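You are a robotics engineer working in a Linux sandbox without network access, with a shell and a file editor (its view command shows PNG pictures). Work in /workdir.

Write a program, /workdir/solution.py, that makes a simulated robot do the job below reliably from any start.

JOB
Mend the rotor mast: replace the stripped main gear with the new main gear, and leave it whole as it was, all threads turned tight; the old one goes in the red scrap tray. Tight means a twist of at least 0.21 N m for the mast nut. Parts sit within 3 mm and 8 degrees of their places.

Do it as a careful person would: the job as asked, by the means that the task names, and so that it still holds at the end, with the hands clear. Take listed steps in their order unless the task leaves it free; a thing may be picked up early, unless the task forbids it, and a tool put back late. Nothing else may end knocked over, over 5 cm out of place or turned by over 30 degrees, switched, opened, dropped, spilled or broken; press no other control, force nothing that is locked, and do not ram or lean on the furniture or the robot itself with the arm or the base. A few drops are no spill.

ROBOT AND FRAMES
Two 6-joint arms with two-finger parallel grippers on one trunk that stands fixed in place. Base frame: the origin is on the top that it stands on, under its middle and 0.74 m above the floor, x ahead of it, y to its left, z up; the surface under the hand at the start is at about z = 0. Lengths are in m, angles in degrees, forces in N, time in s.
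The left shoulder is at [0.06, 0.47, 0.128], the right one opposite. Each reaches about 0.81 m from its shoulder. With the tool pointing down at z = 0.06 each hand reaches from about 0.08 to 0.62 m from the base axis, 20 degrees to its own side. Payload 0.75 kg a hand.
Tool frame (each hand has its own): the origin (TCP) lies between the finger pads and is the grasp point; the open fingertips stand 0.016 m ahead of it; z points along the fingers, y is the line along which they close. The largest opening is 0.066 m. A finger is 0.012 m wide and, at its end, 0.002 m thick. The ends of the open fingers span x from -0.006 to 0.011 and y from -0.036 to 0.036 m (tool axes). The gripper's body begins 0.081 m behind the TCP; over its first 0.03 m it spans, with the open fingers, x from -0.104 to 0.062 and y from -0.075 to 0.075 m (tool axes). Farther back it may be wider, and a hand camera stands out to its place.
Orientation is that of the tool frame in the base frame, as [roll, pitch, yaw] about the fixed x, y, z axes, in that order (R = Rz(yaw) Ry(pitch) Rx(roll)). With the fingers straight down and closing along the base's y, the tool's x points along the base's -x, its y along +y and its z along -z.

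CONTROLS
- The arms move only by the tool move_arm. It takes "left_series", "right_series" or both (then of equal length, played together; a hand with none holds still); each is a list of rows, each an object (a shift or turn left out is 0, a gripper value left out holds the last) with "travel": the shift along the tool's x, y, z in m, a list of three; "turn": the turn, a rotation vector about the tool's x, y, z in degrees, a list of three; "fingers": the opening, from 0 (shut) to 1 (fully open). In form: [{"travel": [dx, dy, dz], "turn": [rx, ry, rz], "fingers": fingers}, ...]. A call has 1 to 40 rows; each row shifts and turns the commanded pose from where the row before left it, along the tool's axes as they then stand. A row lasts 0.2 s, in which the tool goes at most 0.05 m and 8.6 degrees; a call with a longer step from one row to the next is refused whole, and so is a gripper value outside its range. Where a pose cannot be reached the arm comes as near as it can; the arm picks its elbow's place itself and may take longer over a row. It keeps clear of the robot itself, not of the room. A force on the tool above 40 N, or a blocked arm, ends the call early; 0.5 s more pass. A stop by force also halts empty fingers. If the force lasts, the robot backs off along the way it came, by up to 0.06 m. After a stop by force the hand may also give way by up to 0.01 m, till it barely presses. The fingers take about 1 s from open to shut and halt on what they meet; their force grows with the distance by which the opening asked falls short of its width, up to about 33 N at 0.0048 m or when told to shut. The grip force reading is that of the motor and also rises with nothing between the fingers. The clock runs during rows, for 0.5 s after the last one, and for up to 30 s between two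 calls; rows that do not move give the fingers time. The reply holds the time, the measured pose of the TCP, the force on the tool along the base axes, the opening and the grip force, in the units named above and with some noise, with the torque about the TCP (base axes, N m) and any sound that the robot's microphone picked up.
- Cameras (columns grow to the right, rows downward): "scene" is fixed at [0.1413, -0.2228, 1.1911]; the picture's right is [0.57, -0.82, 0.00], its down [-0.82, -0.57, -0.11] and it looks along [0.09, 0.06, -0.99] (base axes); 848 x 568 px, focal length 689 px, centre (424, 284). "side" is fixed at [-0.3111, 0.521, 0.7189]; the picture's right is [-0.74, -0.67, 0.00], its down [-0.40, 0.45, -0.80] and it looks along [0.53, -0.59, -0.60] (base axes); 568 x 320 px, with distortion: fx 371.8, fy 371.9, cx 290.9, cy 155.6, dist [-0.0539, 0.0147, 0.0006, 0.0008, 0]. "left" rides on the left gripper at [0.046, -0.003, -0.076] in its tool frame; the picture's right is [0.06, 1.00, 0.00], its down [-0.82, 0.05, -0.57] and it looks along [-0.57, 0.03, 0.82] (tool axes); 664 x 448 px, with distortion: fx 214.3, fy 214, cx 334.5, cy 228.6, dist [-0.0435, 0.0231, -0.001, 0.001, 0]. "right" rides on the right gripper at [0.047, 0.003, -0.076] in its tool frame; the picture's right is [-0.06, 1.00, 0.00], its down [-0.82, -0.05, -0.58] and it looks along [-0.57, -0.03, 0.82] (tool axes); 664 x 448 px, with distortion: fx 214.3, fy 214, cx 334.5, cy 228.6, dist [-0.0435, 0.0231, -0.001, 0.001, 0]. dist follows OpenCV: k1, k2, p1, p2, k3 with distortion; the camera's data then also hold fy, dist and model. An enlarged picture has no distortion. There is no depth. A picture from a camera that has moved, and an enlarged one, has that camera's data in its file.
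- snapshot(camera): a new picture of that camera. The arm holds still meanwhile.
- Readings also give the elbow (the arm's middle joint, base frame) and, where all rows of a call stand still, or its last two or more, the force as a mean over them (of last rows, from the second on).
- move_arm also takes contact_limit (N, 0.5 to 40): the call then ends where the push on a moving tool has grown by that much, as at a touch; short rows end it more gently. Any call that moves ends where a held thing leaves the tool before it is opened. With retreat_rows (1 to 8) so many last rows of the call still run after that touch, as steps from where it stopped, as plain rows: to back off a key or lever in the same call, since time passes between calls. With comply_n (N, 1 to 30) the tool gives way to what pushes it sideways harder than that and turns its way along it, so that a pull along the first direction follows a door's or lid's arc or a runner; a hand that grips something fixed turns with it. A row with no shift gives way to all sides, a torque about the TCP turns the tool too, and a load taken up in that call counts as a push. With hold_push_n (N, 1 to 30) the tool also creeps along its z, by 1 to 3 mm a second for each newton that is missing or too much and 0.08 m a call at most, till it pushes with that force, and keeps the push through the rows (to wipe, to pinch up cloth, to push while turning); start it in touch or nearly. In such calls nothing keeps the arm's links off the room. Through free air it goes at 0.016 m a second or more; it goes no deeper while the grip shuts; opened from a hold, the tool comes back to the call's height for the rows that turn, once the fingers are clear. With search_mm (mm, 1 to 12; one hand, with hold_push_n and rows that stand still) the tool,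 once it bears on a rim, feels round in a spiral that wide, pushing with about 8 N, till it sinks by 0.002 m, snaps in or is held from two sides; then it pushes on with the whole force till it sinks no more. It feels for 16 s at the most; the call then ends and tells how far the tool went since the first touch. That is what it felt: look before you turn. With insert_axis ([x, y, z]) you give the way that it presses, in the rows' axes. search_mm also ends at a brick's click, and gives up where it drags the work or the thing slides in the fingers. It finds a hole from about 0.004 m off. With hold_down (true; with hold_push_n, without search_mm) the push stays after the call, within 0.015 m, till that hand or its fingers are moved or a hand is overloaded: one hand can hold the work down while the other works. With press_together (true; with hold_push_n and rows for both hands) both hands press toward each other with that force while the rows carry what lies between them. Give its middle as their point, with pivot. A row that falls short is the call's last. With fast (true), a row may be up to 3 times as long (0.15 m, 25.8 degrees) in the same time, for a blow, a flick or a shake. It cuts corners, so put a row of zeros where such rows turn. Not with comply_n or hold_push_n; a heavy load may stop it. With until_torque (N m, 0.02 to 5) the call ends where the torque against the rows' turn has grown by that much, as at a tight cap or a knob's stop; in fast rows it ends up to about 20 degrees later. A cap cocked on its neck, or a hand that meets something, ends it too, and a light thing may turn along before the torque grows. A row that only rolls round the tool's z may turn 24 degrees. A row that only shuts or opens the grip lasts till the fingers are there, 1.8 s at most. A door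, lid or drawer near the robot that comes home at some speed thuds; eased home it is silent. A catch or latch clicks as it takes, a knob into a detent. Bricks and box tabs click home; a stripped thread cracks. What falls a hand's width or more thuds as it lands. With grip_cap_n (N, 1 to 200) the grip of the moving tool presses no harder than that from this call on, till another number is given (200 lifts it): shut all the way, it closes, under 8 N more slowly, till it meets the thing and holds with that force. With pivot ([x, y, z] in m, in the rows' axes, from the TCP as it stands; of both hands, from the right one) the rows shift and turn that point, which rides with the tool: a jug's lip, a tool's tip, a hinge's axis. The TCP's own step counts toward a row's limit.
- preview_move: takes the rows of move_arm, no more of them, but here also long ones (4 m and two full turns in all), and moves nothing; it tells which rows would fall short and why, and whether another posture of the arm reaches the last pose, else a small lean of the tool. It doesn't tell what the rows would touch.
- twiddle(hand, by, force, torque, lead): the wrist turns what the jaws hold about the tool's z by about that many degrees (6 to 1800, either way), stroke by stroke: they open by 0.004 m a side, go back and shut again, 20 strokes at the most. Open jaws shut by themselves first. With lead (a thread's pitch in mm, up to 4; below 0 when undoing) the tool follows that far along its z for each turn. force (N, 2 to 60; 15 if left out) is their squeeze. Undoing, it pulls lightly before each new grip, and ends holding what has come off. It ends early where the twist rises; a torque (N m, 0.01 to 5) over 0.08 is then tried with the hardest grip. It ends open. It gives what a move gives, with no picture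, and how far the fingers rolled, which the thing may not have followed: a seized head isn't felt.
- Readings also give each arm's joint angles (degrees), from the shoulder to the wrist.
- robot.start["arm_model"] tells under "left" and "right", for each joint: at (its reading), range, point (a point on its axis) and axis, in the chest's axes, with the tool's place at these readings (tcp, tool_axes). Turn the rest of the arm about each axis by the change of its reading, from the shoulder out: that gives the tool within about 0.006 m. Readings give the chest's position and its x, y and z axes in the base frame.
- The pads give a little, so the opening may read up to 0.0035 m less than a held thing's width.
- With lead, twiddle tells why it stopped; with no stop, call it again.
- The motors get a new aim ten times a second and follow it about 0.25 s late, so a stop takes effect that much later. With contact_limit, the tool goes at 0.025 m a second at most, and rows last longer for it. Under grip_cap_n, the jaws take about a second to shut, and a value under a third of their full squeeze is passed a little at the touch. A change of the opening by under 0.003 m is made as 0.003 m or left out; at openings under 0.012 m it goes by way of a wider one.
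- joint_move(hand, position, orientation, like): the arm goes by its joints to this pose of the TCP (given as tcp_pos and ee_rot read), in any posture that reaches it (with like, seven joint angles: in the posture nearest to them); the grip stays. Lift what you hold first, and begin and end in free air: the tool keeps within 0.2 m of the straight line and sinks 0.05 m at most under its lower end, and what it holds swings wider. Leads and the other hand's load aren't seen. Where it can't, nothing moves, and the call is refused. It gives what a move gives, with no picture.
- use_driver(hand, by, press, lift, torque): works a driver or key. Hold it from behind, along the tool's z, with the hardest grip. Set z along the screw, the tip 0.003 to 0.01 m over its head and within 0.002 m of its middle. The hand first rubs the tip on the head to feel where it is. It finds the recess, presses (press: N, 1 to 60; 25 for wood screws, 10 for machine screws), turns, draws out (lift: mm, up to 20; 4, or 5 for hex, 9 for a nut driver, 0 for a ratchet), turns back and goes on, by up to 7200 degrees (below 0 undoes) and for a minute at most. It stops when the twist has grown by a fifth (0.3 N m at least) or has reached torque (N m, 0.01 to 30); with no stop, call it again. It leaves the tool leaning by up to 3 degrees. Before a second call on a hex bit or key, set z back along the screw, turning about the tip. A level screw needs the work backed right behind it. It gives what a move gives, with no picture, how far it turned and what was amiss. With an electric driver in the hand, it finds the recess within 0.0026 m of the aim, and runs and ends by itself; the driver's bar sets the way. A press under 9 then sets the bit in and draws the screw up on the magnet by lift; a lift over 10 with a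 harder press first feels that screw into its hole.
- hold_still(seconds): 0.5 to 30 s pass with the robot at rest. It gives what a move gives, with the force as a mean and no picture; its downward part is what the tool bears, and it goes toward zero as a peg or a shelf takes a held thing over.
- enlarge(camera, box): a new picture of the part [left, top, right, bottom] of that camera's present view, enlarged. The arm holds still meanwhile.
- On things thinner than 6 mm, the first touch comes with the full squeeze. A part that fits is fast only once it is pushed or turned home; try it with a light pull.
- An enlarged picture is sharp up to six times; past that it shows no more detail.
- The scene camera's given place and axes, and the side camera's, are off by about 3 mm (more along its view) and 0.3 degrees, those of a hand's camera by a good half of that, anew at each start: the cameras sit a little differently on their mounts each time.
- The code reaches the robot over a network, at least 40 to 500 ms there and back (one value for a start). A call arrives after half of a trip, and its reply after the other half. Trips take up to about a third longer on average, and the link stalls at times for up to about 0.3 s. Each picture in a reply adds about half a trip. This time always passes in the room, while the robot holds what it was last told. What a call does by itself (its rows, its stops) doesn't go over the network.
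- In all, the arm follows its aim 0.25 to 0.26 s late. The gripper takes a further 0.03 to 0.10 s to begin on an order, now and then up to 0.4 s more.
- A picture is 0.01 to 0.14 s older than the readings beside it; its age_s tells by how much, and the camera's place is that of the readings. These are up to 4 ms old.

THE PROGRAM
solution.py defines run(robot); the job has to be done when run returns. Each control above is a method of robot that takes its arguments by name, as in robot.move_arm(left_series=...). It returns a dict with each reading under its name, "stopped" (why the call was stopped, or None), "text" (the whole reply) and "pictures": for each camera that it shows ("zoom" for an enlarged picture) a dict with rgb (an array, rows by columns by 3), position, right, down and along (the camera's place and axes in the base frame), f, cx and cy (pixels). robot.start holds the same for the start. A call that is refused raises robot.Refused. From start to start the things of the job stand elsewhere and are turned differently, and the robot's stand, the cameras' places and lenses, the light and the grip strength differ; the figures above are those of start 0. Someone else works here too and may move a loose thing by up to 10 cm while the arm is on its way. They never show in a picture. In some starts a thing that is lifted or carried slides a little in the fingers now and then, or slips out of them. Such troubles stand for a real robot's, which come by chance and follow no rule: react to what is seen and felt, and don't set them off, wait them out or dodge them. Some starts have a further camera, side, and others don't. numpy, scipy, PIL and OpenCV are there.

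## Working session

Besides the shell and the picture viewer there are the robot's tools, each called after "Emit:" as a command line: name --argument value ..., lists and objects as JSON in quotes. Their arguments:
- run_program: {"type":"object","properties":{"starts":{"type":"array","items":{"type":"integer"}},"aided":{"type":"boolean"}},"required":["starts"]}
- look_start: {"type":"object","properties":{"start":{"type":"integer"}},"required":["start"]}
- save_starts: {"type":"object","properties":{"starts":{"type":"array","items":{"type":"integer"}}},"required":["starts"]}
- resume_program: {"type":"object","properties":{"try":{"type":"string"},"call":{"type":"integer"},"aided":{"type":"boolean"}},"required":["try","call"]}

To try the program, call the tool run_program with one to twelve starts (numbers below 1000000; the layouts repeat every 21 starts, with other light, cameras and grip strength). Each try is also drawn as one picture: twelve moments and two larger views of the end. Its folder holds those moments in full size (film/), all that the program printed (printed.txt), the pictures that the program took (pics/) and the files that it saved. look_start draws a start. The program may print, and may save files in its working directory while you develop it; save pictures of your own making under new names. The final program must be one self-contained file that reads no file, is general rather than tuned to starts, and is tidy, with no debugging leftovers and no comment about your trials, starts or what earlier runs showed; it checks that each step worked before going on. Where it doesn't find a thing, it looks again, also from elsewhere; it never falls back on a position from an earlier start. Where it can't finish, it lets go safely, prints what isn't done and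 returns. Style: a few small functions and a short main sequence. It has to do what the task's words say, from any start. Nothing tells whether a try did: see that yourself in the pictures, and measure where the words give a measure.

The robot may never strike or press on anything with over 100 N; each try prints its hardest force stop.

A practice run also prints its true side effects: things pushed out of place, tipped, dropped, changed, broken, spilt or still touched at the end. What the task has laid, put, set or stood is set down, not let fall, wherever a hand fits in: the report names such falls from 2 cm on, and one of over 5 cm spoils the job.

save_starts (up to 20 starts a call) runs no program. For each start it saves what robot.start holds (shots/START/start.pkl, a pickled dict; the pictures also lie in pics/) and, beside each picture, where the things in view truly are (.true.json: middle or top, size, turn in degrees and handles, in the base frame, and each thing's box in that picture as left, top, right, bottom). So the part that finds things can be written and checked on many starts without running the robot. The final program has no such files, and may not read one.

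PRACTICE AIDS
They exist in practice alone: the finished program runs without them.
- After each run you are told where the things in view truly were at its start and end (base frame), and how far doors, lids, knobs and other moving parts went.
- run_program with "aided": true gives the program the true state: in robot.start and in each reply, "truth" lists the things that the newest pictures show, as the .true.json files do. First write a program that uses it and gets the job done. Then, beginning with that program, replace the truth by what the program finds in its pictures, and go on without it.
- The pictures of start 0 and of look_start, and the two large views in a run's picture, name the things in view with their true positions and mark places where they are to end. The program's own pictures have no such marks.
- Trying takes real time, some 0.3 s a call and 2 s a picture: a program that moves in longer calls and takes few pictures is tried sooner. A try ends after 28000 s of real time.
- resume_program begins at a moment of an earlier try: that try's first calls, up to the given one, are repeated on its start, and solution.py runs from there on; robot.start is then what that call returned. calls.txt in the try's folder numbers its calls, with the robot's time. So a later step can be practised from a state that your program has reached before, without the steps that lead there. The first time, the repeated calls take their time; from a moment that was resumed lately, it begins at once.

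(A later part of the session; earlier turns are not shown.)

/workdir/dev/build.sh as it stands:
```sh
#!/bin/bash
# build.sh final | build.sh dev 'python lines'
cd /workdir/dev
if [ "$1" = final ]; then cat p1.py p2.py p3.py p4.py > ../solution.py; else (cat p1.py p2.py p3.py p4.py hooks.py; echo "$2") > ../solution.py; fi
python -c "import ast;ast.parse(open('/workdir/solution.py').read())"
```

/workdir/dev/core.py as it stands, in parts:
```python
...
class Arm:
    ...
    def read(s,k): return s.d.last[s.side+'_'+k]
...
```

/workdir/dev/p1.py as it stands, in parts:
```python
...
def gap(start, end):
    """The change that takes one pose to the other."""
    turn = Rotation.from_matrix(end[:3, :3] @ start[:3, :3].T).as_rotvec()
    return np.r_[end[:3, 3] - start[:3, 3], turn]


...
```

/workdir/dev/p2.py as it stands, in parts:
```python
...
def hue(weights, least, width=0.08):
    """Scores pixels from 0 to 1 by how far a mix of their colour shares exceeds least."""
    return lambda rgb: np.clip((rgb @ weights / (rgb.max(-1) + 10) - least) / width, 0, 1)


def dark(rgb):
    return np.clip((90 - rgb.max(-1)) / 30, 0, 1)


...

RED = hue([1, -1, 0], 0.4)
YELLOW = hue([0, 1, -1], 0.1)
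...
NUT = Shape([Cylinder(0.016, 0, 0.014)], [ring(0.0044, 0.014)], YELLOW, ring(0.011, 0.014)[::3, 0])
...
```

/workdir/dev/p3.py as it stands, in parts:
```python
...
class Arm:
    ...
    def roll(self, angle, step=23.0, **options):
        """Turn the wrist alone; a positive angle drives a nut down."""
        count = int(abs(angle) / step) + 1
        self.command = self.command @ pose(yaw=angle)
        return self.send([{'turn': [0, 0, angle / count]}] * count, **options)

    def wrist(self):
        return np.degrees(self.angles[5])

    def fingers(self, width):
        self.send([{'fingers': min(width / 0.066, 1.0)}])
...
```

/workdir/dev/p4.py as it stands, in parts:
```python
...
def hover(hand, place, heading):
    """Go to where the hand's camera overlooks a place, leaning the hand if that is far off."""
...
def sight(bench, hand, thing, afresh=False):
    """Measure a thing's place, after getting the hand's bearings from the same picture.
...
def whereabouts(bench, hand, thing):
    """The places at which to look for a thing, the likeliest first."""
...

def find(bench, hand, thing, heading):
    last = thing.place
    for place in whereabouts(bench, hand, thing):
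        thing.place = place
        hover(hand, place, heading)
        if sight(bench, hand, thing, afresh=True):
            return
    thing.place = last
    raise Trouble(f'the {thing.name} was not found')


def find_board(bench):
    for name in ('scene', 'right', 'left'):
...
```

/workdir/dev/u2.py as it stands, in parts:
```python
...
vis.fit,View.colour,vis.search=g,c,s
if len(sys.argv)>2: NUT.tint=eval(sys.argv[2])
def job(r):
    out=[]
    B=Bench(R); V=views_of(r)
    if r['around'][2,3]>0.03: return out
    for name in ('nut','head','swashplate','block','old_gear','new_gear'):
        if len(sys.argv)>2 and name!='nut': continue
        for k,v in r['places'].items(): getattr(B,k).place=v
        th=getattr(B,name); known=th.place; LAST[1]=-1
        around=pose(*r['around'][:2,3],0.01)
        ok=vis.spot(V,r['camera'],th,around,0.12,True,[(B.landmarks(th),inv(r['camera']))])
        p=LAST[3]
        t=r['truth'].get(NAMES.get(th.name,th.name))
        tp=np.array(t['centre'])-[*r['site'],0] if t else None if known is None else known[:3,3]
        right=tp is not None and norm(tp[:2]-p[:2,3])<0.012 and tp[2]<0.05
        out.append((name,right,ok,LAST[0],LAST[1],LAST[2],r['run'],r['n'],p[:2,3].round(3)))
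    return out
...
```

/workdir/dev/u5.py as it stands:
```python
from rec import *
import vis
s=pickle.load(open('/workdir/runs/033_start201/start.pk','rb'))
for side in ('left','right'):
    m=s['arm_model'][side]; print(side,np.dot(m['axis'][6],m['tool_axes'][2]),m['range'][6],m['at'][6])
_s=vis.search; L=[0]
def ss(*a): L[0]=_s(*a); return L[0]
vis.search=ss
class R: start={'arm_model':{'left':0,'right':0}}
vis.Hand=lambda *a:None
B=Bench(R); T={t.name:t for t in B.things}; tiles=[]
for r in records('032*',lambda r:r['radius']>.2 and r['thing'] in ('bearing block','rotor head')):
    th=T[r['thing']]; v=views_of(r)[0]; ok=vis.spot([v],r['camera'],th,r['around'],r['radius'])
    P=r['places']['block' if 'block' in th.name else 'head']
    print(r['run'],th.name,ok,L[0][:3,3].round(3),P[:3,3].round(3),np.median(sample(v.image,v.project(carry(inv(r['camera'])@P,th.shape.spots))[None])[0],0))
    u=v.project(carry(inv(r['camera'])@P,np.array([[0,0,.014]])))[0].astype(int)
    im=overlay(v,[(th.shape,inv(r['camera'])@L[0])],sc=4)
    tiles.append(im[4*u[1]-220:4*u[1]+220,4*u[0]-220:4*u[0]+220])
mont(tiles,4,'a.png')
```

View /workdir/dev/a.png

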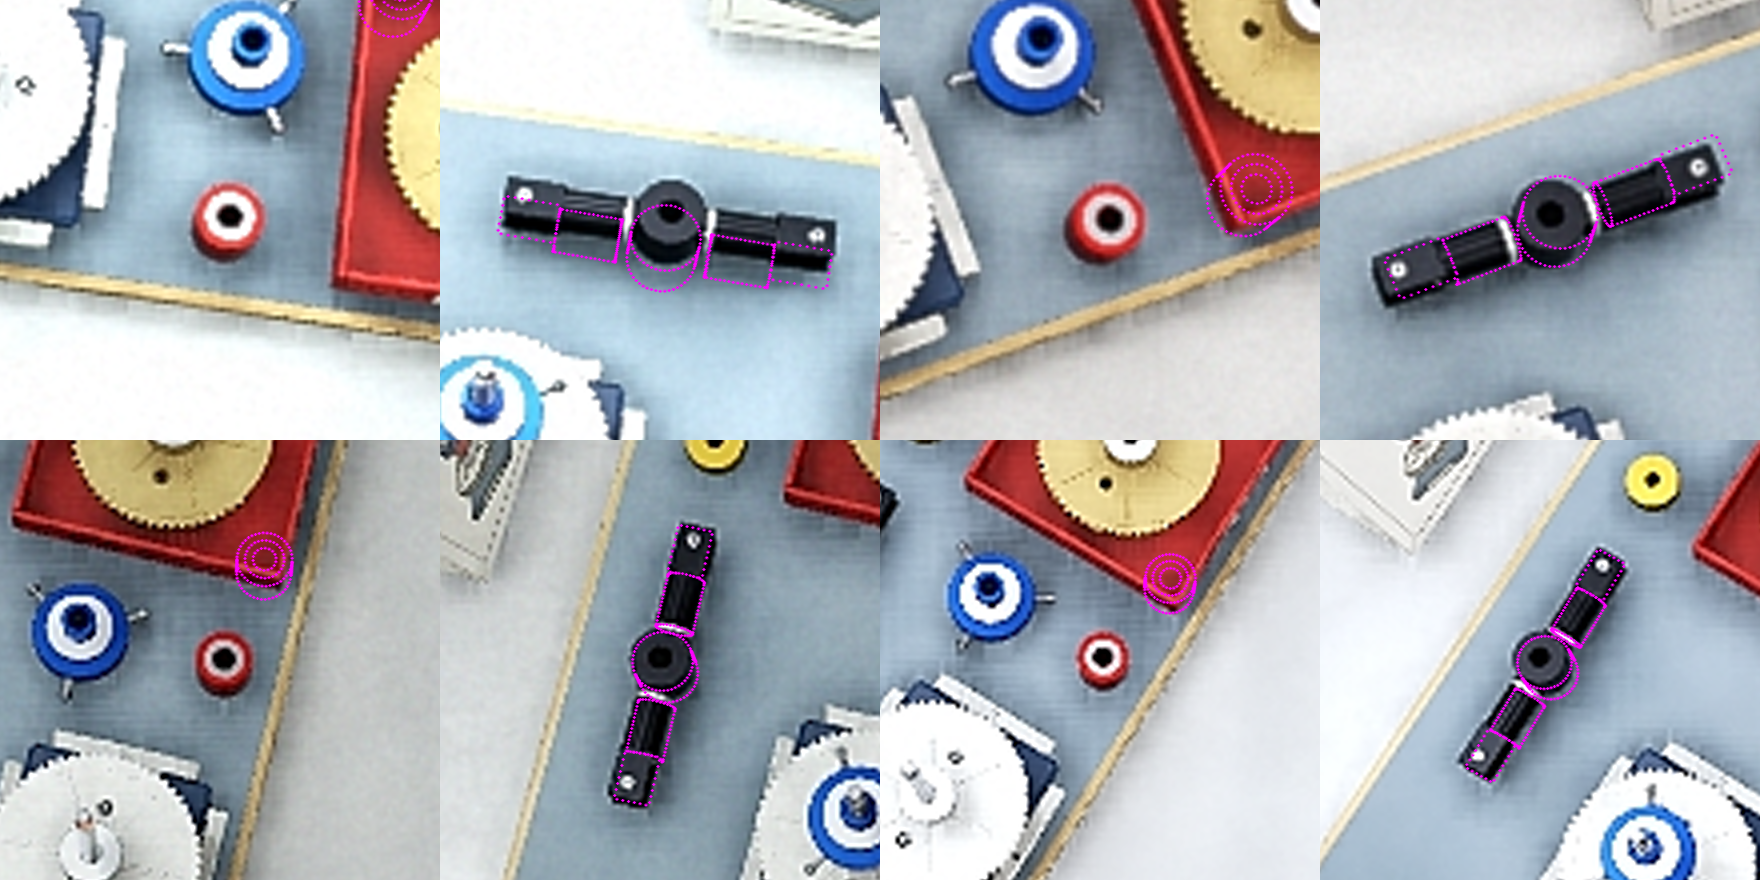

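```bash
cd /workdir/dev && python - <<'E'
def sub(f,a,b):
    s=open(f).read(); assert s.count(a)==1,(f,a,s.count(a)); open(f,'w').write(s.replace(a,b))
sub('p2.py',"RED = hue([1, -1, 0], 0.4)","RED = hue([1, -1.5, 0.5], 0.15)")
sub('p2.py',"(90 - rgb.max(-1)) / 30","(120 - rgb.max(-1)) / 40")
sub('p3.py','''    def wrist(self):
        return np.degrees(self.angles[5])
''','''    def wrist(self):
        """How far the wrist is wound, in the sense of roll()."""
        return np.degrees(self.angles[5]) * np.sign(np.dot(self.model['axis'][6], self.model['tool_axes'][2]))
''')
sub('p4.py','''def find(bench, hand, thing, heading):
    last = thing.place
    for place in whereabouts(bench, hand, thing):
        thing.place = place
        hover(hand, place, heading)
        if sight(bench, hand, thing, afresh=True):
            return
''','''def find(bench, hand, thing, heading):
    """Look for a thing till it is seen beneath the hand; seen from aside, it is looked at again."""
    def look():
        hover(hand, thing.place, heading)
        return sight(bench, hand, thing, afresh=True)

    last = thing.place
    for place in whereabouts(bench, hand, thing):
        thing.place = place
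        if look() and (norm(gap(place, thing.place)[:2]) < 0.03 or look()):
            return
''')
sub('u2.py',"if len(sys.argv)>2: NUT.tint=eval(sys.argv[2])\n","")
sub('u2.py',"if len(sys.argv)>2 and name!='nut': continue","if name not in sys.argv[2].split(','): continue")
E
python u5.py; python u4.py '03[02]_*' 'bearing block,rotor head,scrap tray'; time python u2.py '030_*' block,head
```

```text
left -0.99991582 [-175.0, 175.0] -0.21
right 0.99999634 [-175.0, 175.0] 48.75
032_start201 bearing block True [-0.041 -0.125  0.01 ] [-0.04  -0.125  0.01 ] [211.6976 124.9    126.5859]
032_start201 rotor head True [ 0.122 -0.069  0.01 ] [ 0.131 -0.069  0.01 ] [68.4379 75.4621 86.5191]
032_start204 bearing block True [-0.041 -0.125  0.01 ] [-0.039 -0.125  0.01 ] [192.9351  79.3363  84.6011]
032_start204 rotor head True [ 0.128 -0.076  0.01 ] [ 0.13  -0.071  0.01 ] [41.8849 44.219  51.8153]
032_start208 bearing block True [-0.041 -0.125  0.01 ] [-0.04  -0.125  0.01 ] [142.734   59.4827  63.4275]
032_start208 rotor head True [ 0.128 -0.069  0.01 ] [ 0.13 -0.07  0.01] [28.6611 31.8072 37.8271]
032_start209 bearing block True [-0.038 -0.125  0.01 ] [-0.039 -0.125  0.01 ] [178.2548  94.1555  98.2452]
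032_start209 rotor head True [ 0.128 -0.069  0.01 ] [ 0.129 -0.07   0.01 ] [47.8132 50.7592 59.9664]
('bearing block', 0.006) 50 sup [0.77 0.84] col [0.85 0.92] err [0.4 0.8]
('bearing block', 0.01) 17 sup [0.78 0.84] col [1. 1.] err [0.4 0.9]
('bearing block', 0.12) 17 sup [0.83 0.88] col [1. 1.] err [0.4 1. ]
('bearing block', 0.45) 4 sup [0.87 0.87] col [1. 1.] err [0.6 1. ]
('rotor head', 0.006) 64 sup [0.62 0.71] col [0.67 0.91] err [0.4 1.5]
('rotor head', 0.01) 17 sup [0.63 0.7 ] col [0.98 1.  ] err [0.3 0.6]
('rotor head', 0.12) 18 sup [0.67 0.72] col [1. 1.] err [0.6 1.2]
('rotor head', 0.45) 4 sup [0.82 0.84] col [0.81 0.93] err [0.6 2. ]
('scrap tray', 0.12) 32 sup [0.87 0.96] col [0.81 1.  ] err [1.1 3.5]
('scrap tray', 0.45) 24 sup [0.9  0.94] col [0.95 1.  ] err [4.1 5.6]
rejected (('rotor head', 0.01), False, np.float64(0.1241925656947339), -1, nan, '030_start110', 361, np.float64(0.09282061224158938))
rejected (('bearing block', 0.006), False, np.float64(0.4237594474256115), np.float64(0.0), nan, '032_start201', 301, np.float64(0.12499999999999999))
rejected (('bearing block', 0.12), False, np.float64(0.34835969233006825), -1, nan, '032_start201', 304, np.float64(0.15000000000000002))
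rejected (('rotor head', 0.006), False, np.float64(0.2207739108868997), -1, nan, '032_start201', 380, np.float64(0.131))
rejected (('bearing block', 0.006), False, np.float64(0.4289976734344108), np.float64(0.0), nan, '032_start204', 307, np.float64(0.125))
rejected (('bearing block', 0.12), False, np.float64(0.41359061362707544), -1, nan, '032_start204', 310, np.float64(0.15000000000000002))
rejected (('bearing block', 0.006), False, np.float64(0.3626473150852241), -1, nan, '032_start208', 325, np.float64(0.12399999999999999))
rejected (('bearing block', 0.12), False, np.float64(0.3817986491424563), -1, nan, '032_start208', 328, np.float64(0.15000000000000002))
rejected (('bearing block', 0.006), False, np.float64(0.43553362874743534), np.float64(0.0), nan, '032_start209', 303, np.float64(0.12499999999999999))
rejected (('bearing block', 0.12), False, np.float64(0.3832722547660418), -1, nan, '032_start209', 306, np.float64(0.14900000000000002))
head True 30 accepted 30 sup [0.63 0.66 0.7  0.75 0.76] col [1. 1. 1. 1. 1.] score [0. 0. 0. 0. 0.]
head False 87 accepted 0 sup [0.24 0.3  0.38 0.44 0.48] col [-1. -1. -1. -1. -1.] score [0. 0. 0. 0. 0.]
block True 13 accepted 13 sup [0.84 0.84 0.88 0.9  0.91] col [1. 1. 1. 1. 1.] score [0. 0. 0. 0. 0.]
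block False 104 accepted 0 sup [0.   0.   0.23 0.38 0.52] col [-1. -1. -1. -1. -1.] score [0. 0. 0. 0. 0.]
real	2m1.676s
user	3m55.396s
sys	0m2.384s
```

```bash
cd /workdir/dev && ./build.sh dev 'VERBOSE=1; FORCE=2; PICS=False'
```

```text
(no output)
```

Emit:
run_program --starts '[201,208,202]' --aided true

```text
start 201: the program ran to its end; ended at 1022 s after 589 calls; force stops 0; side effects: none; picture: runs/034_start201/film.png
truly, at the start (base frame, m): main gear middle [0.231, 0.144, 0.024], turned -115.0 degrees; bearing block middle [0.27, -0.08, 0.088], turned -90.0 degrees; swashplate middle [0.266, -0.08, 0.12], turned -90.0 degrees; rotor head middle [0.27, -0.08, 0.152], turned -90.0 degrees; mast nut middle [0.27, -0.08, 0.174], turned -90.0 degrees; stripped main gear middle [0.27, -0.08, 0.06], turned -90.0 degrees; red scrap tray inside top [0.285, -0.33, 0.014], turned -90.0 degrees; blue tool box lid middle [0.623, 0.355, 0.27], turned to -0.0 degrees (shut 0.0, open 100.0); scrap tray middle [0.285, -0.33, 0.023], turned -90.0 degrees; mast stand middle [0.27, -0.08, 0.093], turned -90.0 degrees; blue tool box middle [0.63, 0.352, 0.115], turned 65.0 degrees; rotor project board middle [0.325, -0.08, 0.01], turned -90.0 degrees; rotor leaflet middle [0.609, -0.366, 0.133], turned -89.0 degrees
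truly, at the end (base frame, m): main gear middle [0.271, -0.081, 0.06], turned -90.0 degrees; bearing block middle [0.271, -0.08, 0.088], turned -93.0 degrees; swashplate middle [0.266, -0.081, 0.12], turned -90.0 degrees; rotor head middle [0.27, -0.081, 0.152], turned -90.0 degrees; mast nut middle [0.27, -0.08, 0.174], turned -93.0 degrees; stripped main gear middle [0.287, -0.328, 0.028], turned -91.0 degrees; red scrap tray inside top [0.285, -0.33, 0.014], turned -90.0 degrees; scrap tray middle [0.285, -0.33, 0.023], turned -90.0 degrees; blue tool box lid middle [0.623, 0.355, 0.27], turned to -0.0 degrees (shut 0.0, open 100.0); rotor leaflet middle [0.609, -0.366, 0.133], turned -89.0 degrees; blue tool box middle [0.63, 0.352, 0.115], turned 65.0 degrees
truly, parts that move: blue tool box lid turns from 0 (shut) to 100 (open) degrees: -0 at the start, -0 to -0 on the way, -0 at the end

start 208: the program ran to its end; ended at 1160 s after 590 calls; force stops 0; side effects: none; picture: runs/034_start208/film.png
truly, at the start (base frame, m): main gear middle [0.186, 0.215, 0.023], turned 94.0 degrees; swashplate middle [0.266, -0.08, 0.12], turned -90.0 degrees; rotor head middle [0.27, -0.08, 0.152], turned -90.0 degrees; mast nut middle [0.27, -0.08, 0.174], turned -90.0 degrees; stripped main gear middle [0.27, -0.08, 0.06], turned -90.0 degrees; red scrap tray inside top [0.285, -0.33, 0.014], turned -90.0 degrees; mast stand middle [0.27, -0.08, 0.093], turned -90.0 degrees; scrap tray middle [0.285, -0.33, 0.023], turned -90.0 degrees; rotor project board middle [0.325, -0.08, 0.01], turned -90.0 degrees; blue tool box lid middle [0.623, 0.355, 0.27], turned to -0.0 degrees (shut 0.0, open 100.0); blue tool box middle [0.63, 0.352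, 0.115], turned 65.0 degrees; rotor leaflet middle [0.598, -0.389, 0.133], turned -92.0 degrees
truly, at the end (base frame, m): main gear middle [0.27, -0.081, 0.06], turned 91.0 degrees; bearing block middle [0.27, -0.08, 0.088], turned -90.0 degrees; swashplate middle [0.266, -0.08, 0.12], turned -90.0 degrees; rotor head middle [0.27, -0.081, 0.152], turned -90.0 degrees; mast nut middle [0.27, -0.08, 0.174], turned -86.0 degrees; stripped main gear middle [0.285, -0.326, 0.028], turned -91.0 degrees; red scrap tray inside top [0.285, -0.33, 0.014], turned -90.0 degrees; scrap tray middle [0.285, -0.33, 0.023], turned -90.0 degrees; blue tool box lid middle [0.623, 0.355, 0.27], turned to -0.0 degrees (shut 0.0, open 100.0); rotor leaflet middle [0.598, -0.389, 0.133], turned -92.0 degrees; blue tool box middle [0.63, 0.352, 0.115], turned 65.0 degrees; mast stand middle [0.27, -0.08, 0.093], turned -90.0 degrees
truly, parts that move: blue tool box lid turns from 0 (shut) to 100 (open) degrees: -0 at the start, -0 to -0 on the way, -0 at the end; blue tool box latch turns from 0 (shut) to 80 (open) degrees: -0 at the start, -0 to -0 on the way, -0 at the end

start 202: the program ran to its end; ended at 1318 s after 722 calls; force stops 0; side effects: none; picture: runs/034_start202/film.png
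truly, at the start (base frame, m): main gear middle [0.287, 0.22, 0.024], turned 71.0 degrees; bearing block middle [0.27, -0.08, 0.088], turned -90.0 degrees; swashplate middle [0.266, -0.08, 0.12], turned -90.0 degrees; rotor head middle [0.27, -0.08, 0.152], turned -90.0 degrees; mast nut middle [0.27, -0.08, 0.174], turned -90.0 degrees; stripped main gear middle [0.27, -0.08, 0.06], turned -90.0 degrees; red scrap tray inside top [0.285, -0.33, 0.014], turned -90.0 degrees; scrap tray middle [0.285, -0.33, 0.023], turned -90.0 degrees; blue tool box lid middle [0.623, 0.355, 0.27], turned to -0.0 degrees (shut 0.0, open 100.0); mast stand middle [0.27, -0.08, 0.093], turned -90.0 degrees; rotor project board middle [0.325, -0.08, 0.01], turned -90.0 degrees; rotor leaflet middle [0.58, -0.409, 0.133], turned -88.0 degrees; blue tool box middle [0.63, 0.352, 0.115], turned 65.0 degrees
truly, at the end (base frame, m): main gear middle [0.271, -0.08, 0.06], turned 90.0 degrees; bearing block middle [0.27, -0.079, 0.088], turned -98.0 degrees; swashplate middle [0.266, -0.079, 0.12], turned -91.0 degrees; rotor head middle [0.27, -0.079, 0.152], turned -91.0 degrees; mast nut middle [0.27, -0.08, 0.174], turned 168.0 degrees; stripped main gear middle [0.291, -0.327, 0.028], turned -90.0 degrees; red scrap tray inside top [0.285, -0.33, 0.014], turned -90.0 degrees; scrap tray middle [0.285, -0.33, 0.023], turned -90.0 degrees; rotor leaflet middle [0.58, -0.409, 0.133], turned -88.0 degrees; blue tool box lid middle [0.623, 0.355, 0.27], turned to -0.0 degrees (shut 0.0, open 100.0); blue tool box middle [0.63, 0.352, 0.115], turned 65.0 degrees; mast stand middle [0.27, -0.08, 0.093], turned -90.0 degrees
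truly, parts that move: blue tool box lid turns from 0 (shut) to 100 (open) degrees: -0 at the start, -0 to -0 on the way, -0 at the end
[362] the new gear has tipped between the fingers
[611] the mast nut is not where it was
```

```bash
cd /workdir/dev && ./build.sh dev 'VERBOSE=1; FORCE=1; PICS=False'
```

```text
(no output)
```

Emit:
run_program --starts '[207,110,105]' --aided true

```text
start 207: the program ran to its end; ended at 941 s after 510 calls; force stops 0; side effects: none; picture: runs/035_start207/film.png
truly, at the start (base frame, m): main gear middle [0.211, 0.145, 0.024], turned -74.0 degrees; bearing block middle [0.27, -0.08, 0.088], turned -90.0 degrees; swashplate middle [0.266, -0.08, 0.12], turned -90.0 degrees; rotor head middle [0.27, -0.08, 0.152], turned -90.0 degrees; mast nut middle [0.27, -0.08, 0.174], turned -90.0 degrees; stripped main gear middle [0.27, -0.08, 0.06], turned -90.0 degrees; red scrap tray inside top [0.285, -0.33, 0.014], turned -90.0 degrees; blue tool box lid middle [0.623, 0.355, 0.27], turned to -0.0 degrees (shut 0.0, open 100.0); mast stand middle [0.27, -0.08, 0.093], turned -90.0 degrees; scrap tray middle [0.285, -0.33, 0.023], turned -90.0 degrees; blue tool box middle [0.63, 0.352, 0.115], turned 65.0 degrees; rotor project board middle [0.325, -0.08, 0.01], turned -90.0 degrees; rotor leaflet middle [0.602, -0.404, 0.133], turned -86.0 degrees
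truly, at the end (base frame, m): main gear middle [0.27, -0.081, 0.06], turned -89.0 degrees; bearing block middle [0.27, -0.081, 0.088], turned -97.0 degrees; swashplate middle [0.266, -0.081, 0.12], turned -90.0 degrees; rotor head middle [0.27, -0.081, 0.152], turned -90.0 degrees; mast nut middle [0.27, -0.081, 0.174], turned -77.0 degrees; stripped main gear middle [0.288, -0.326, 0.028], turned -90.0 degrees; red scrap tray inside top [0.285, -0.33, 0.014], turned -90.0 degrees; scrap tray middle [0.285, -0.33, 0.023], turned -90.0 degrees; blue tool box lid middle [0.623, 0.355, 0.27], turned to -0.0 degrees (shut 0.0, open 100.0); rotor leaflet middle [0.602, -0.404, 0.133], turned -86.0 degrees; blue tool box middle [0.63, 0.352, 0.115], turned 65.0 degrees
truly, parts that move: blue tool box lid turns from 0 (shut) to 100 (open) degrees: -0 at the start, -0 to -0 on the way, -0 at the end
[343] the swashplate is not where it was

start 110: the program ran to its end; ended at 846 s after 494 calls; force stops 0; side effects: none; picture: runs/035_start110/film.png
truly, at the start (base frame, m): main gear middle [0.321, 0.23, 0.024], turned -158.0 degrees; bearing block middle [0.27, -0.08, 0.088], turned -90.0 degrees; swashplate middle [0.266, -0.08, 0.12], turned -90.0 degrees; rotor head middle [0.27, -0.08, 0.152], turned -90.0 degrees; mast nut middle [0.27, -0.08, 0.174], turned -90.0 degrees; stripped main gear middle [0.27, -0.08, 0.06], turned -90.0 degrees; red scrap tray inside top [0.285, -0.33, 0.014], turned -90.0 degrees; scrap tray middle [0.285, -0.33, 0.023], turned -90.0 degrees; blue tool box lid middle [0.623, 0.355, 0.27], turned to -0.0 degrees (shut 0.0, open 100.0); mast stand middle [0.27, -0.08, 0.093], turned -90.0 degrees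; rotor project board middle [0.325, -0.08, 0.01], turned -90.0 degrees; rotor leaflet middle [0.607, -0.39, 0.133], turned -91.0 degrees; blue tool box middle [0.631, 0.352, 0.115], turned 65.0 degrees
truly, at the end (base frame, m): main gear middle [0.27, -0.081, 0.06], turned -90.0 degrees; bearing block middle [0.27, -0.081, 0.088], turned -91.0 degrees; swashplate middle [0.266, -0.081, 0.12], turned -85.0 degrees; rotor head middle [0.27, -0.081, 0.152], turned -90.0 degrees; mast nut middle [0.27, -0.081, 0.174], turned -122.0 degrees; stripped main gear middle [0.288, -0.328, 0.028], turned -90.0 degrees; red scrap tray inside top [0.285, -0.33, 0.014], turned -90.0 degrees; scrap tray middle [0.285, -0.33, 0.023], turned -90.0 degrees; blue tool box lid middle [0.623, 0.355, 0.27], turned to -0.0 degrees (shut 0.0, open 100.0); rotor leaflet middle [0.607, -0.39, 0.133], turned -91.0 degrees; blue tool box middle [0.631, 0.352, 0.115], turned 65.0 degrees
truly, parts that move: blue tool box lid turns from 0 (shut) to 100 (open) degrees: -0 at the start, -0 to -0 on the way, -0 at the end

start 105: the program ran to its end; ended at 870 s after 511 calls; force stops 0; side effects: none; picture: runs/035_start105/film.png
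truly, at the start (base frame, m): main gear middle [0.272, 0.258, 0.024], turned -121.0 degrees; bearing block middle [0.27, -0.08, 0.088], turned -90.0 degrees; swashplate middle [0.266, -0.08, 0.12], turned -90.0 degrees; rotor head middle [0.27, -0.08, 0.152], turned -90.0 degrees; mast nut middle [0.27, -0.08, 0.174], turned -90.0 degrees; stripped main gear middle [0.27, -0.08, 0.06], turned -90.0 degrees; red scrap tray inside top [0.285, -0.33, 0.014], turned -90.0 degrees; scrap tray middle [0.285, -0.33, 0.023], turned -90.0 degrees; blue tool box lid middle [0.623, 0.355, 0.27], turned to -0.0 degrees (shut 0.0, open 100.0); mast stand middle [0.27, -0.08, 0.093], turned -90.0 degrees; rotor leaflet middle [0.575, -0.415, 0.133], turned -92.0 degrees; rotor project board middle [0.325, -0.08, 0.01], turned -90.0 degrees; blue tool box middle [0.63, 0.352, 0.115], turned 65.0 degrees
truly, at the end (base frame, m): main gear middle [0.271, -0.08, 0.06], turned -90.0 degrees; bearing block middle [0.271, -0.079, 0.088], turned -91.0 degrees; swashplate middle [0.267, -0.08, 0.12], turned -90.0 degrees; rotor head middle [0.271, -0.08, 0.152], turned -90.0 degrees; mast nut middle [0.27, -0.08, 0.174], turned -84.0 degrees; stripped main gear middle [0.287, -0.329, 0.028], turned -90.0 degrees; red scrap tray inside top [0.285, -0.33, 0.014], turned -90.0 degrees; scrap tray middle [0.285, -0.33, 0.023], turned -90.0 degrees; rotor leaflet middle [0.575, -0.415, 0.133], turned -92.0 degrees; blue tool box lid middle [0.623, 0.355, 0.27], turned to -0.0 degrees (shut 0.0, open 100.0); blue tool box middle [0.63, 0.352, 0.115], turned 65.0 degrees
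truly, parts that move: blue tool box lid turns from 0 (shut) to 100 (open) degrees: -0 at the start, -0 to -0 on the way, -0 at the end
[343] the swashplate is not where it was
```

```bash
cd /workdir/runs && awk '/==== step 9/,0' 035_start110/log.txt | grep -E "swashplate|step|lower|MOVED|!!" | cut -c1-200; echo; awk '/==== step 11/,0' 034_start202/log.txt | grep -E "roll|step|lower|hold|spot|!!" | cut -c1-190 | tail -n 50; cd ../dev; python near.py '03[45]_*' | tail -n 25 | cut -c1-200
```

```text
==== step 9 refit the swashplate at call 333 (1088 s, cpu 70)
[333] whereabouts swashplate 0 [  39.6 -124.6   10. ] y-90.3 l0.0 skipped
[335] spot swashplate True r0.45 c0 s0.79 t1.00 [  39.3 -126.4    9.6] y-90.0 l0.2 |est-true [ 0.3 -1.4 -0.4] ty-90.0 tt0
[335] whereabouts swashplate 1 [  39.3 -126.4    9.6] y-90.0 l0.2 
[338] spot swashplate True r0.12 c0 s0.87 t1.00 [  39.3 -124.     8.3] y-89.3 l0.6 |est-true [ 0.3  0.9 -1.6] ty-90.0 tt0
[345] spot swashplate True r0.01 c0 s0.72 t0.91 [  39.5 -124.9    9. ] y-89.6 l0.3 |est-true [ 0.4  0.  -1. ] ty-90.0 tt0
[355] hold True swashplate s0.75 w0.0178 d [ 0.9 -0.1 -0.9] [-0.4  0.4 -0.4] part [ -0.5  -0.6 201.2] y0.8 l0.5 |est-true [-0.4  0.5  0.2] ty1.0 tt0
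[363] lower x5 2.9 part [ -0.    1.  104.9] y-0.1 l0.8 F[0.0, 1.5, 17.7]
[369] spot swashplate True r0.006 c0 s0.75 t0.94 [ -0.3  -0.4 102.6] y-2.6 l0.2 |est-true [-0.3  0.9  0.6] ty5.0 tt0
==== step 10 refit the head at call 369 (1176 s, cpu 79)
[396] lower x3 -0.6 part [ -0.    0.2 137.4] y-0.1 l0.5 F[0.8, 2.1, 15.3]
==== step 11 start the nut at call 402 (1250 s, cpu 88)
[427] lower x1 -0.1 part [ -0.4  -0.  173.9] y107.0 l0.4 F[0.8, 5.1, 10.4]
==== step 12 tighten the nut at call 430 (1318 s, cpu 93)
[478] !! stopped in row 10 (right hand): the torque grew by the amount asked; the commanded pose is  [('right', array([  0.,   0., 188.]), [0.2756, -0.0852, 0.1861], 0.0304)]
==== step 13  at call 494 (1527 s, cpu 101)

==== step 11 start the nut at call 594 (2359 s, cpu 155)
[598] spot mast nut False r0.006 c0 s0.68 t0.00 [  0.   0. 167.] y-0.2 l0.0 |est-true [-136.  198.  157.] ty154.0 tt0
[601] spot mast nut True r0.12 c0 s0.71 t1.00 [ 135.9 -198.6    8.9] y-0.2 l0.1 |est-true [-0.1 -0.6 -1.1] ty154.0 tt0
[606] spot mast nut True r0.12 c0 s0.85 t1.00 [ 135.9 -197.3    7.7] y-0.2 l0.1 |est-true [-0.1  0.7 -2.3] ty154.0 tt0
[611] spot mast nut False r0.01 c0 s0.04 t-1.00 [ 135.9 -197.3    7.7] y-0.2 l0.1 |est-true [14.9 68.7 -2.3] ty144.0 tt0
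[623] spot mast nut False r0.006 c0 s0.68 t0.00 [  0.   0. 167.] y-0.2 l0.0 |est-true [-121.  266.  157.] ty144.0 tt0
[626] spot mast nut False r0.12 c0 s0.11 t-1.00 [ 110. -130.   10.] y-0.2 l0.0 |est-true [-11. 136.   0.] ty144.0 tt0
[631] spot mast nut False r0.12 c0 s0.31 t-1.00 [ -50. -130.   10.] y-0.2 l0.0 |est-true [-171.  136.    0.] ty144.0 tt0
[636] spot mast nut True r0.12 c0 s0.85 t1.00 [ 120.4 -265.1    8.6] y-0.2 l0.2 |est-true [-0.6  1.  -1.4] ty144.0 tt0
[641] spot mast nut True r0.01 c0 s0.80 t1.00 [ 119.8 -265.2   10. ] y-0.2 l0.4 |est-true [-1.2  0.8 -0. ] ty144.0 tt0
[651] roll -140 True q6 -164.5 tw -0.00 at [ -0.6   0.1 226. ] w0.0298 F[0.5, -0.1, 0.3]
[654] hold True mast nut s0.86 w0.0298 d [-1.3 -0.   0.1] [-0.   0.3  0. ] part [  0.1  -1.4 200.3] y50.1 l0.4 |est-true [-1.  -0.4 -0.7] ty188.0 tt0
[656] lower x1 -0.6 part [ -0.1   0.2 173.4] y50.0 l0.8 F[2.3, 5.7, 8.1]
[657] roll 330 True q6 164.7 tw 0.05 at [ -0.2   0.9 192.1] w0.0298 F[0.0, 4.5, -5.1]
==== step 12 tighten the nut at call 659 (2616 s, cpu 168)
[661] roll -330 True q6 -164.8 tw 0.03 at [ -0.2   1.3 192.1] w0.0459 F[1.0, 1.3, 0.7]
[663] spot mast nut True r0.006 c0 s0.81 t1.00 [ -0.4  -0.  172.9] y80.6 l0.0 |est-true [-0.4 -0.  -0.1] ty218.0 tt0
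[667] roll 330 True q6 164.8 tw 0.04 at [ -0.3  -0.  190.1] w0.0298 F[3.0, 3.4, 5.8]
[669] roll -330 True q6 -164.0 tw 0.05 at [ -0.8  -0.  188.5] w0.0459 F[-0.6, -0.4, 1.3]
[671] spot mast nut True r0.006 c0 s0.80 t1.00 [ -0.2  -0.1 172.1] y80.6 l0.0 |est-true [-0.2 -0.1  0.1] ty247.0 tt0
[675] roll 330 True q6 166.1 tw 0.03 at [ -0.    0.6 190.1] w0.0298 F[1.1, 2.4, 1.5]
[677] roll -332 True q6 -164.1 tw 0.02 at [  0.    0.6 188.9] w0.0459 F[2.2, 3.8, 2.0]
[679] spot mast nut True r0.006 c0 s0.78 t1.00 [  0.2  -0.1 170.9] y80.6 l0.0 |est-true [ 0.2 -0.1 -0.1] ty-83.0 tt0
[684] roll 330 True q6 165.6 tw 0.02 at [  0.    0.6 189.2] w0.0298 F[-0.5, -0.9, -0.9]
[686] roll -331 True q6 -164.0 tw 0.00 at [  0.1   0.1 188.9] w0.0459 F[0.2, 2.0, 0.7]
[688] spot mast nut True r0.006 c0 s0.81 t1.00 [ -0.   -0.  169.8] y80.6 l0.0 |est-true [-0.  -0.  -0.2] ty-54.0 tt0
[692] roll 330 True q6 166.2 tw 0.05 at [ -0.    0.6 187.2] w0.0298 F[0.7, 1.5, 1.3]
[694] roll -331 True q6 -164.6 tw -0.00 at [  0.8  -0.4 187.3] w0.0457 F[-1.8, -1.9, -0.4]
[696] spot mast nut True r0.006 c0 s0.84 t1.00 [ -0.1  -0.  168.5] y80.6 l0.0 |est-true [-0.1 -0.   0.5] ty-24.0 tt0
[700] roll 330 True q6 165.5 tw 0.03 at [  0.1  -0.1 186.3] w0.0298 F[2.8, 6.9, 9.3]
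[702] roll -331 True q6 -164.1 tw -0.01 at [  0.1  -0.9 185.3] w0.0457 F[-0.4, -0.2, -0.1]
[704] spot mast nut True r0.006 c0 s0.83 t1.00 [ -0.2  -0.2 167.4] y80.6 l0.0 |est-true [-0.2 -0.2  0.4] ty5.0 tt0
[708] !! stopped in row 9 (right hand): the torque grew by the amount asked; the commanded pose is   [('right', array([  0.,  -0., 188.]), [0.2751, -0.0824, 0.1843], 0.0298)]
[708] roll 330 False q6 -72.8 tw -0.18 at [  0.2  -0.2 187.2] w0.0298 F[-0.5, 0.6, 1.7]
[709] roll 4 True q6 -71.0 tw 0.20 at [  0.1  -0.2 187.2] w0.0298 F[0.3, -1.0, 0.3]
[710] roll 4 True q6 -67.1 tw 0.26 at [  0.1  -0.2 187.2] w0.0298 F[0.8, -0.1, 0.2]
[711] roll 4 True q6 -63.5 tw 0.33 at [  0.1  -0.2 187.1] w0.0298 F[1.2, 2.8, 4.9]
[712] roll 4 True q6 -59.1 tw 0.29 at [  0.1  -0.2 187.1] w0.0298 F[0.6, 0.4, 2.2]
[713] roll 4 True q6 -56.0 tw 0.42 at [  0.1  -0.2 187.1] w0.0298 F[0.7, 0.1, 0.1]
[717] roll 56 True q6 -0.7 tw -0.00 at [  0.2   0.1 228.5] w0.0459 F[-0.6, -1.5, 0.2]
[719] spot mast nut True r0.006 c0 s0.83 t1.00 [  0.1  -0.2 166.5] y80.6 l0.0 |est-true [ 0.1 -0.2 -0.5] ty258.0 tt0
[721] spot rotor head True r0.006 c0 s0.77 t0.73 [ -0.1   0.2 137.4] y-0.9 l0.2 |est-true [-0.1 -0.8 -0.1] ty-1.0 tt0
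==== step 13  at call 722 (2970 s, cpu 175)
[248] spot stripped gear False r0.006 c0 s0.19 t-1.00 [ 0. 0. 46.] y0.0 l0.0 |est-true [-15. 246. 32.] ty-1.0 tt0
[251] spot stripped gear False r0.12 c0 s0.15 t-1.00 [ 110. -130. 10.] y0.0 l0.0 |est-true [ 95. 116. -4.] ty-1.0 tt0
[275] spot new gear False r0.006 c0 s0.19 t-1.00 [ 0. 0. 46.] y0.0 l0.0 |est-true [ 84. -295. 37.] ty184.0 tt9
[278] spot new gear False r0.12 c0 s0.27 t-1.00 [110. 130. 10.] y0.0 l0.0 |est-true [ 194. -165. 1.] ty184.0 tt9
[283] spot new gear False r0.12 c0 s0.09 t-1.00 [-50. 130. 10.] y0.0 l0.0 |est-true [ 34. -165. 1.] ty184.0 tt9
[288] spot new gear False r0.12 c0 s0.14 t-1.00 [110. 270. 10.] y0.0 l0.0 |est-true [194. -25. 1.] ty184.0 tt9
[323] spot new gear False r0.006 c0 s0.18 t-1.00 [ 0. 0. 46.] y-0.0 l0.0 |est-true [ -70. -199. 36.] ty181.0 tt0
[370] spot bearing block False r0.006 c0 s0.42 t0.00 [ 0. 0. 74.] y-89.9 l0.0 |est-true [ 40. 124. 64.] ty-89.0 tt0
[373] spot bearing block False r0.12 c0 s0.41 t-1.00 [ 110. -130. 10.] y-89.9 l0.0 |est-true [150. -6. 0.] ty-89.0 tt0
[413] spot swashplate False r0.006 c0 s0.19 t-1.00 [ 0. 0. 102.] y-90.0 l0.0 |est-true [-39. 125. 92.] ty-90.0 tt0
[454] spot rotor head False r0.006 c0 s0.28 t-1.00 [ 0. 0. 138.] y-0.0 l0.0 |est-true [-130. 70. 127.5] ty0.0 tt0
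[494] spot mast nut False r0.006 c0 s0.58 t0.00 [ 0. 0. 167.] y0.1 l0.0 |est-true [-135. 199. 157.] ty153.0 tt0
## 035_start105
[291] look True s0.41 shift [ 0. 0.4 -0.4] [0. 0. 0.] at [ -1. 2. 110.]
[341] MOVED swashplate [0.31, -0.201, 0.028] (call 340) -> [0.28, -0.193, 0.028] yaw -180.0->-179.0 tilt 0
[343] spot swashplate False r0.01 c0 s0.14 t-1.00 [ 39.8 -124.1 8.3] y-89.5 l0.5 |est-true [29.8 -7.2 -1.7] ty-89.0 tt0
[343] PRINT the swashplate is not where it was
## 035_start110
[84] hold True mast nut s0.84 w0.0307 d [-0.4 -0.2 0.4] [-0.1 -0.3 -0. ] part [ 133.9 -198.6 58.3] y-0.0 l0.7 |est-true [-0. 2.3 0.3] ty150.0 tt1
[363] lower x5 2.9 part [ -0. 1. 104.9] y-0.1 l0.8 F[0.0, 1.5, 17.7]
## 035_start207
[137] hold True swashplate s0.75 w0.0177 d [-1.2 0.2 7.3] [-0.5 -0.4 -5.5] part [ 39.3 -125.9 51.6] y-84.5 l0.4 |est-true [-0.1 -0.1 0.6] ty-85.0 tt0
[341] MOVED swashplate [0.309, -0.2, 0.028] (call 340) -> [0.248, -0.187, 0.028] yaw 180.0->179.0 tilt 0
[343] spot swashplate False r0.01 c0 s0.07 t-1.00 [ 39.4 -122.8 8.7] y-90.1 l0.7 |est-true [ 61.4 -12. -1.2] ty269.0 tt0
[343] PRINT the swashplate is not where it was
```

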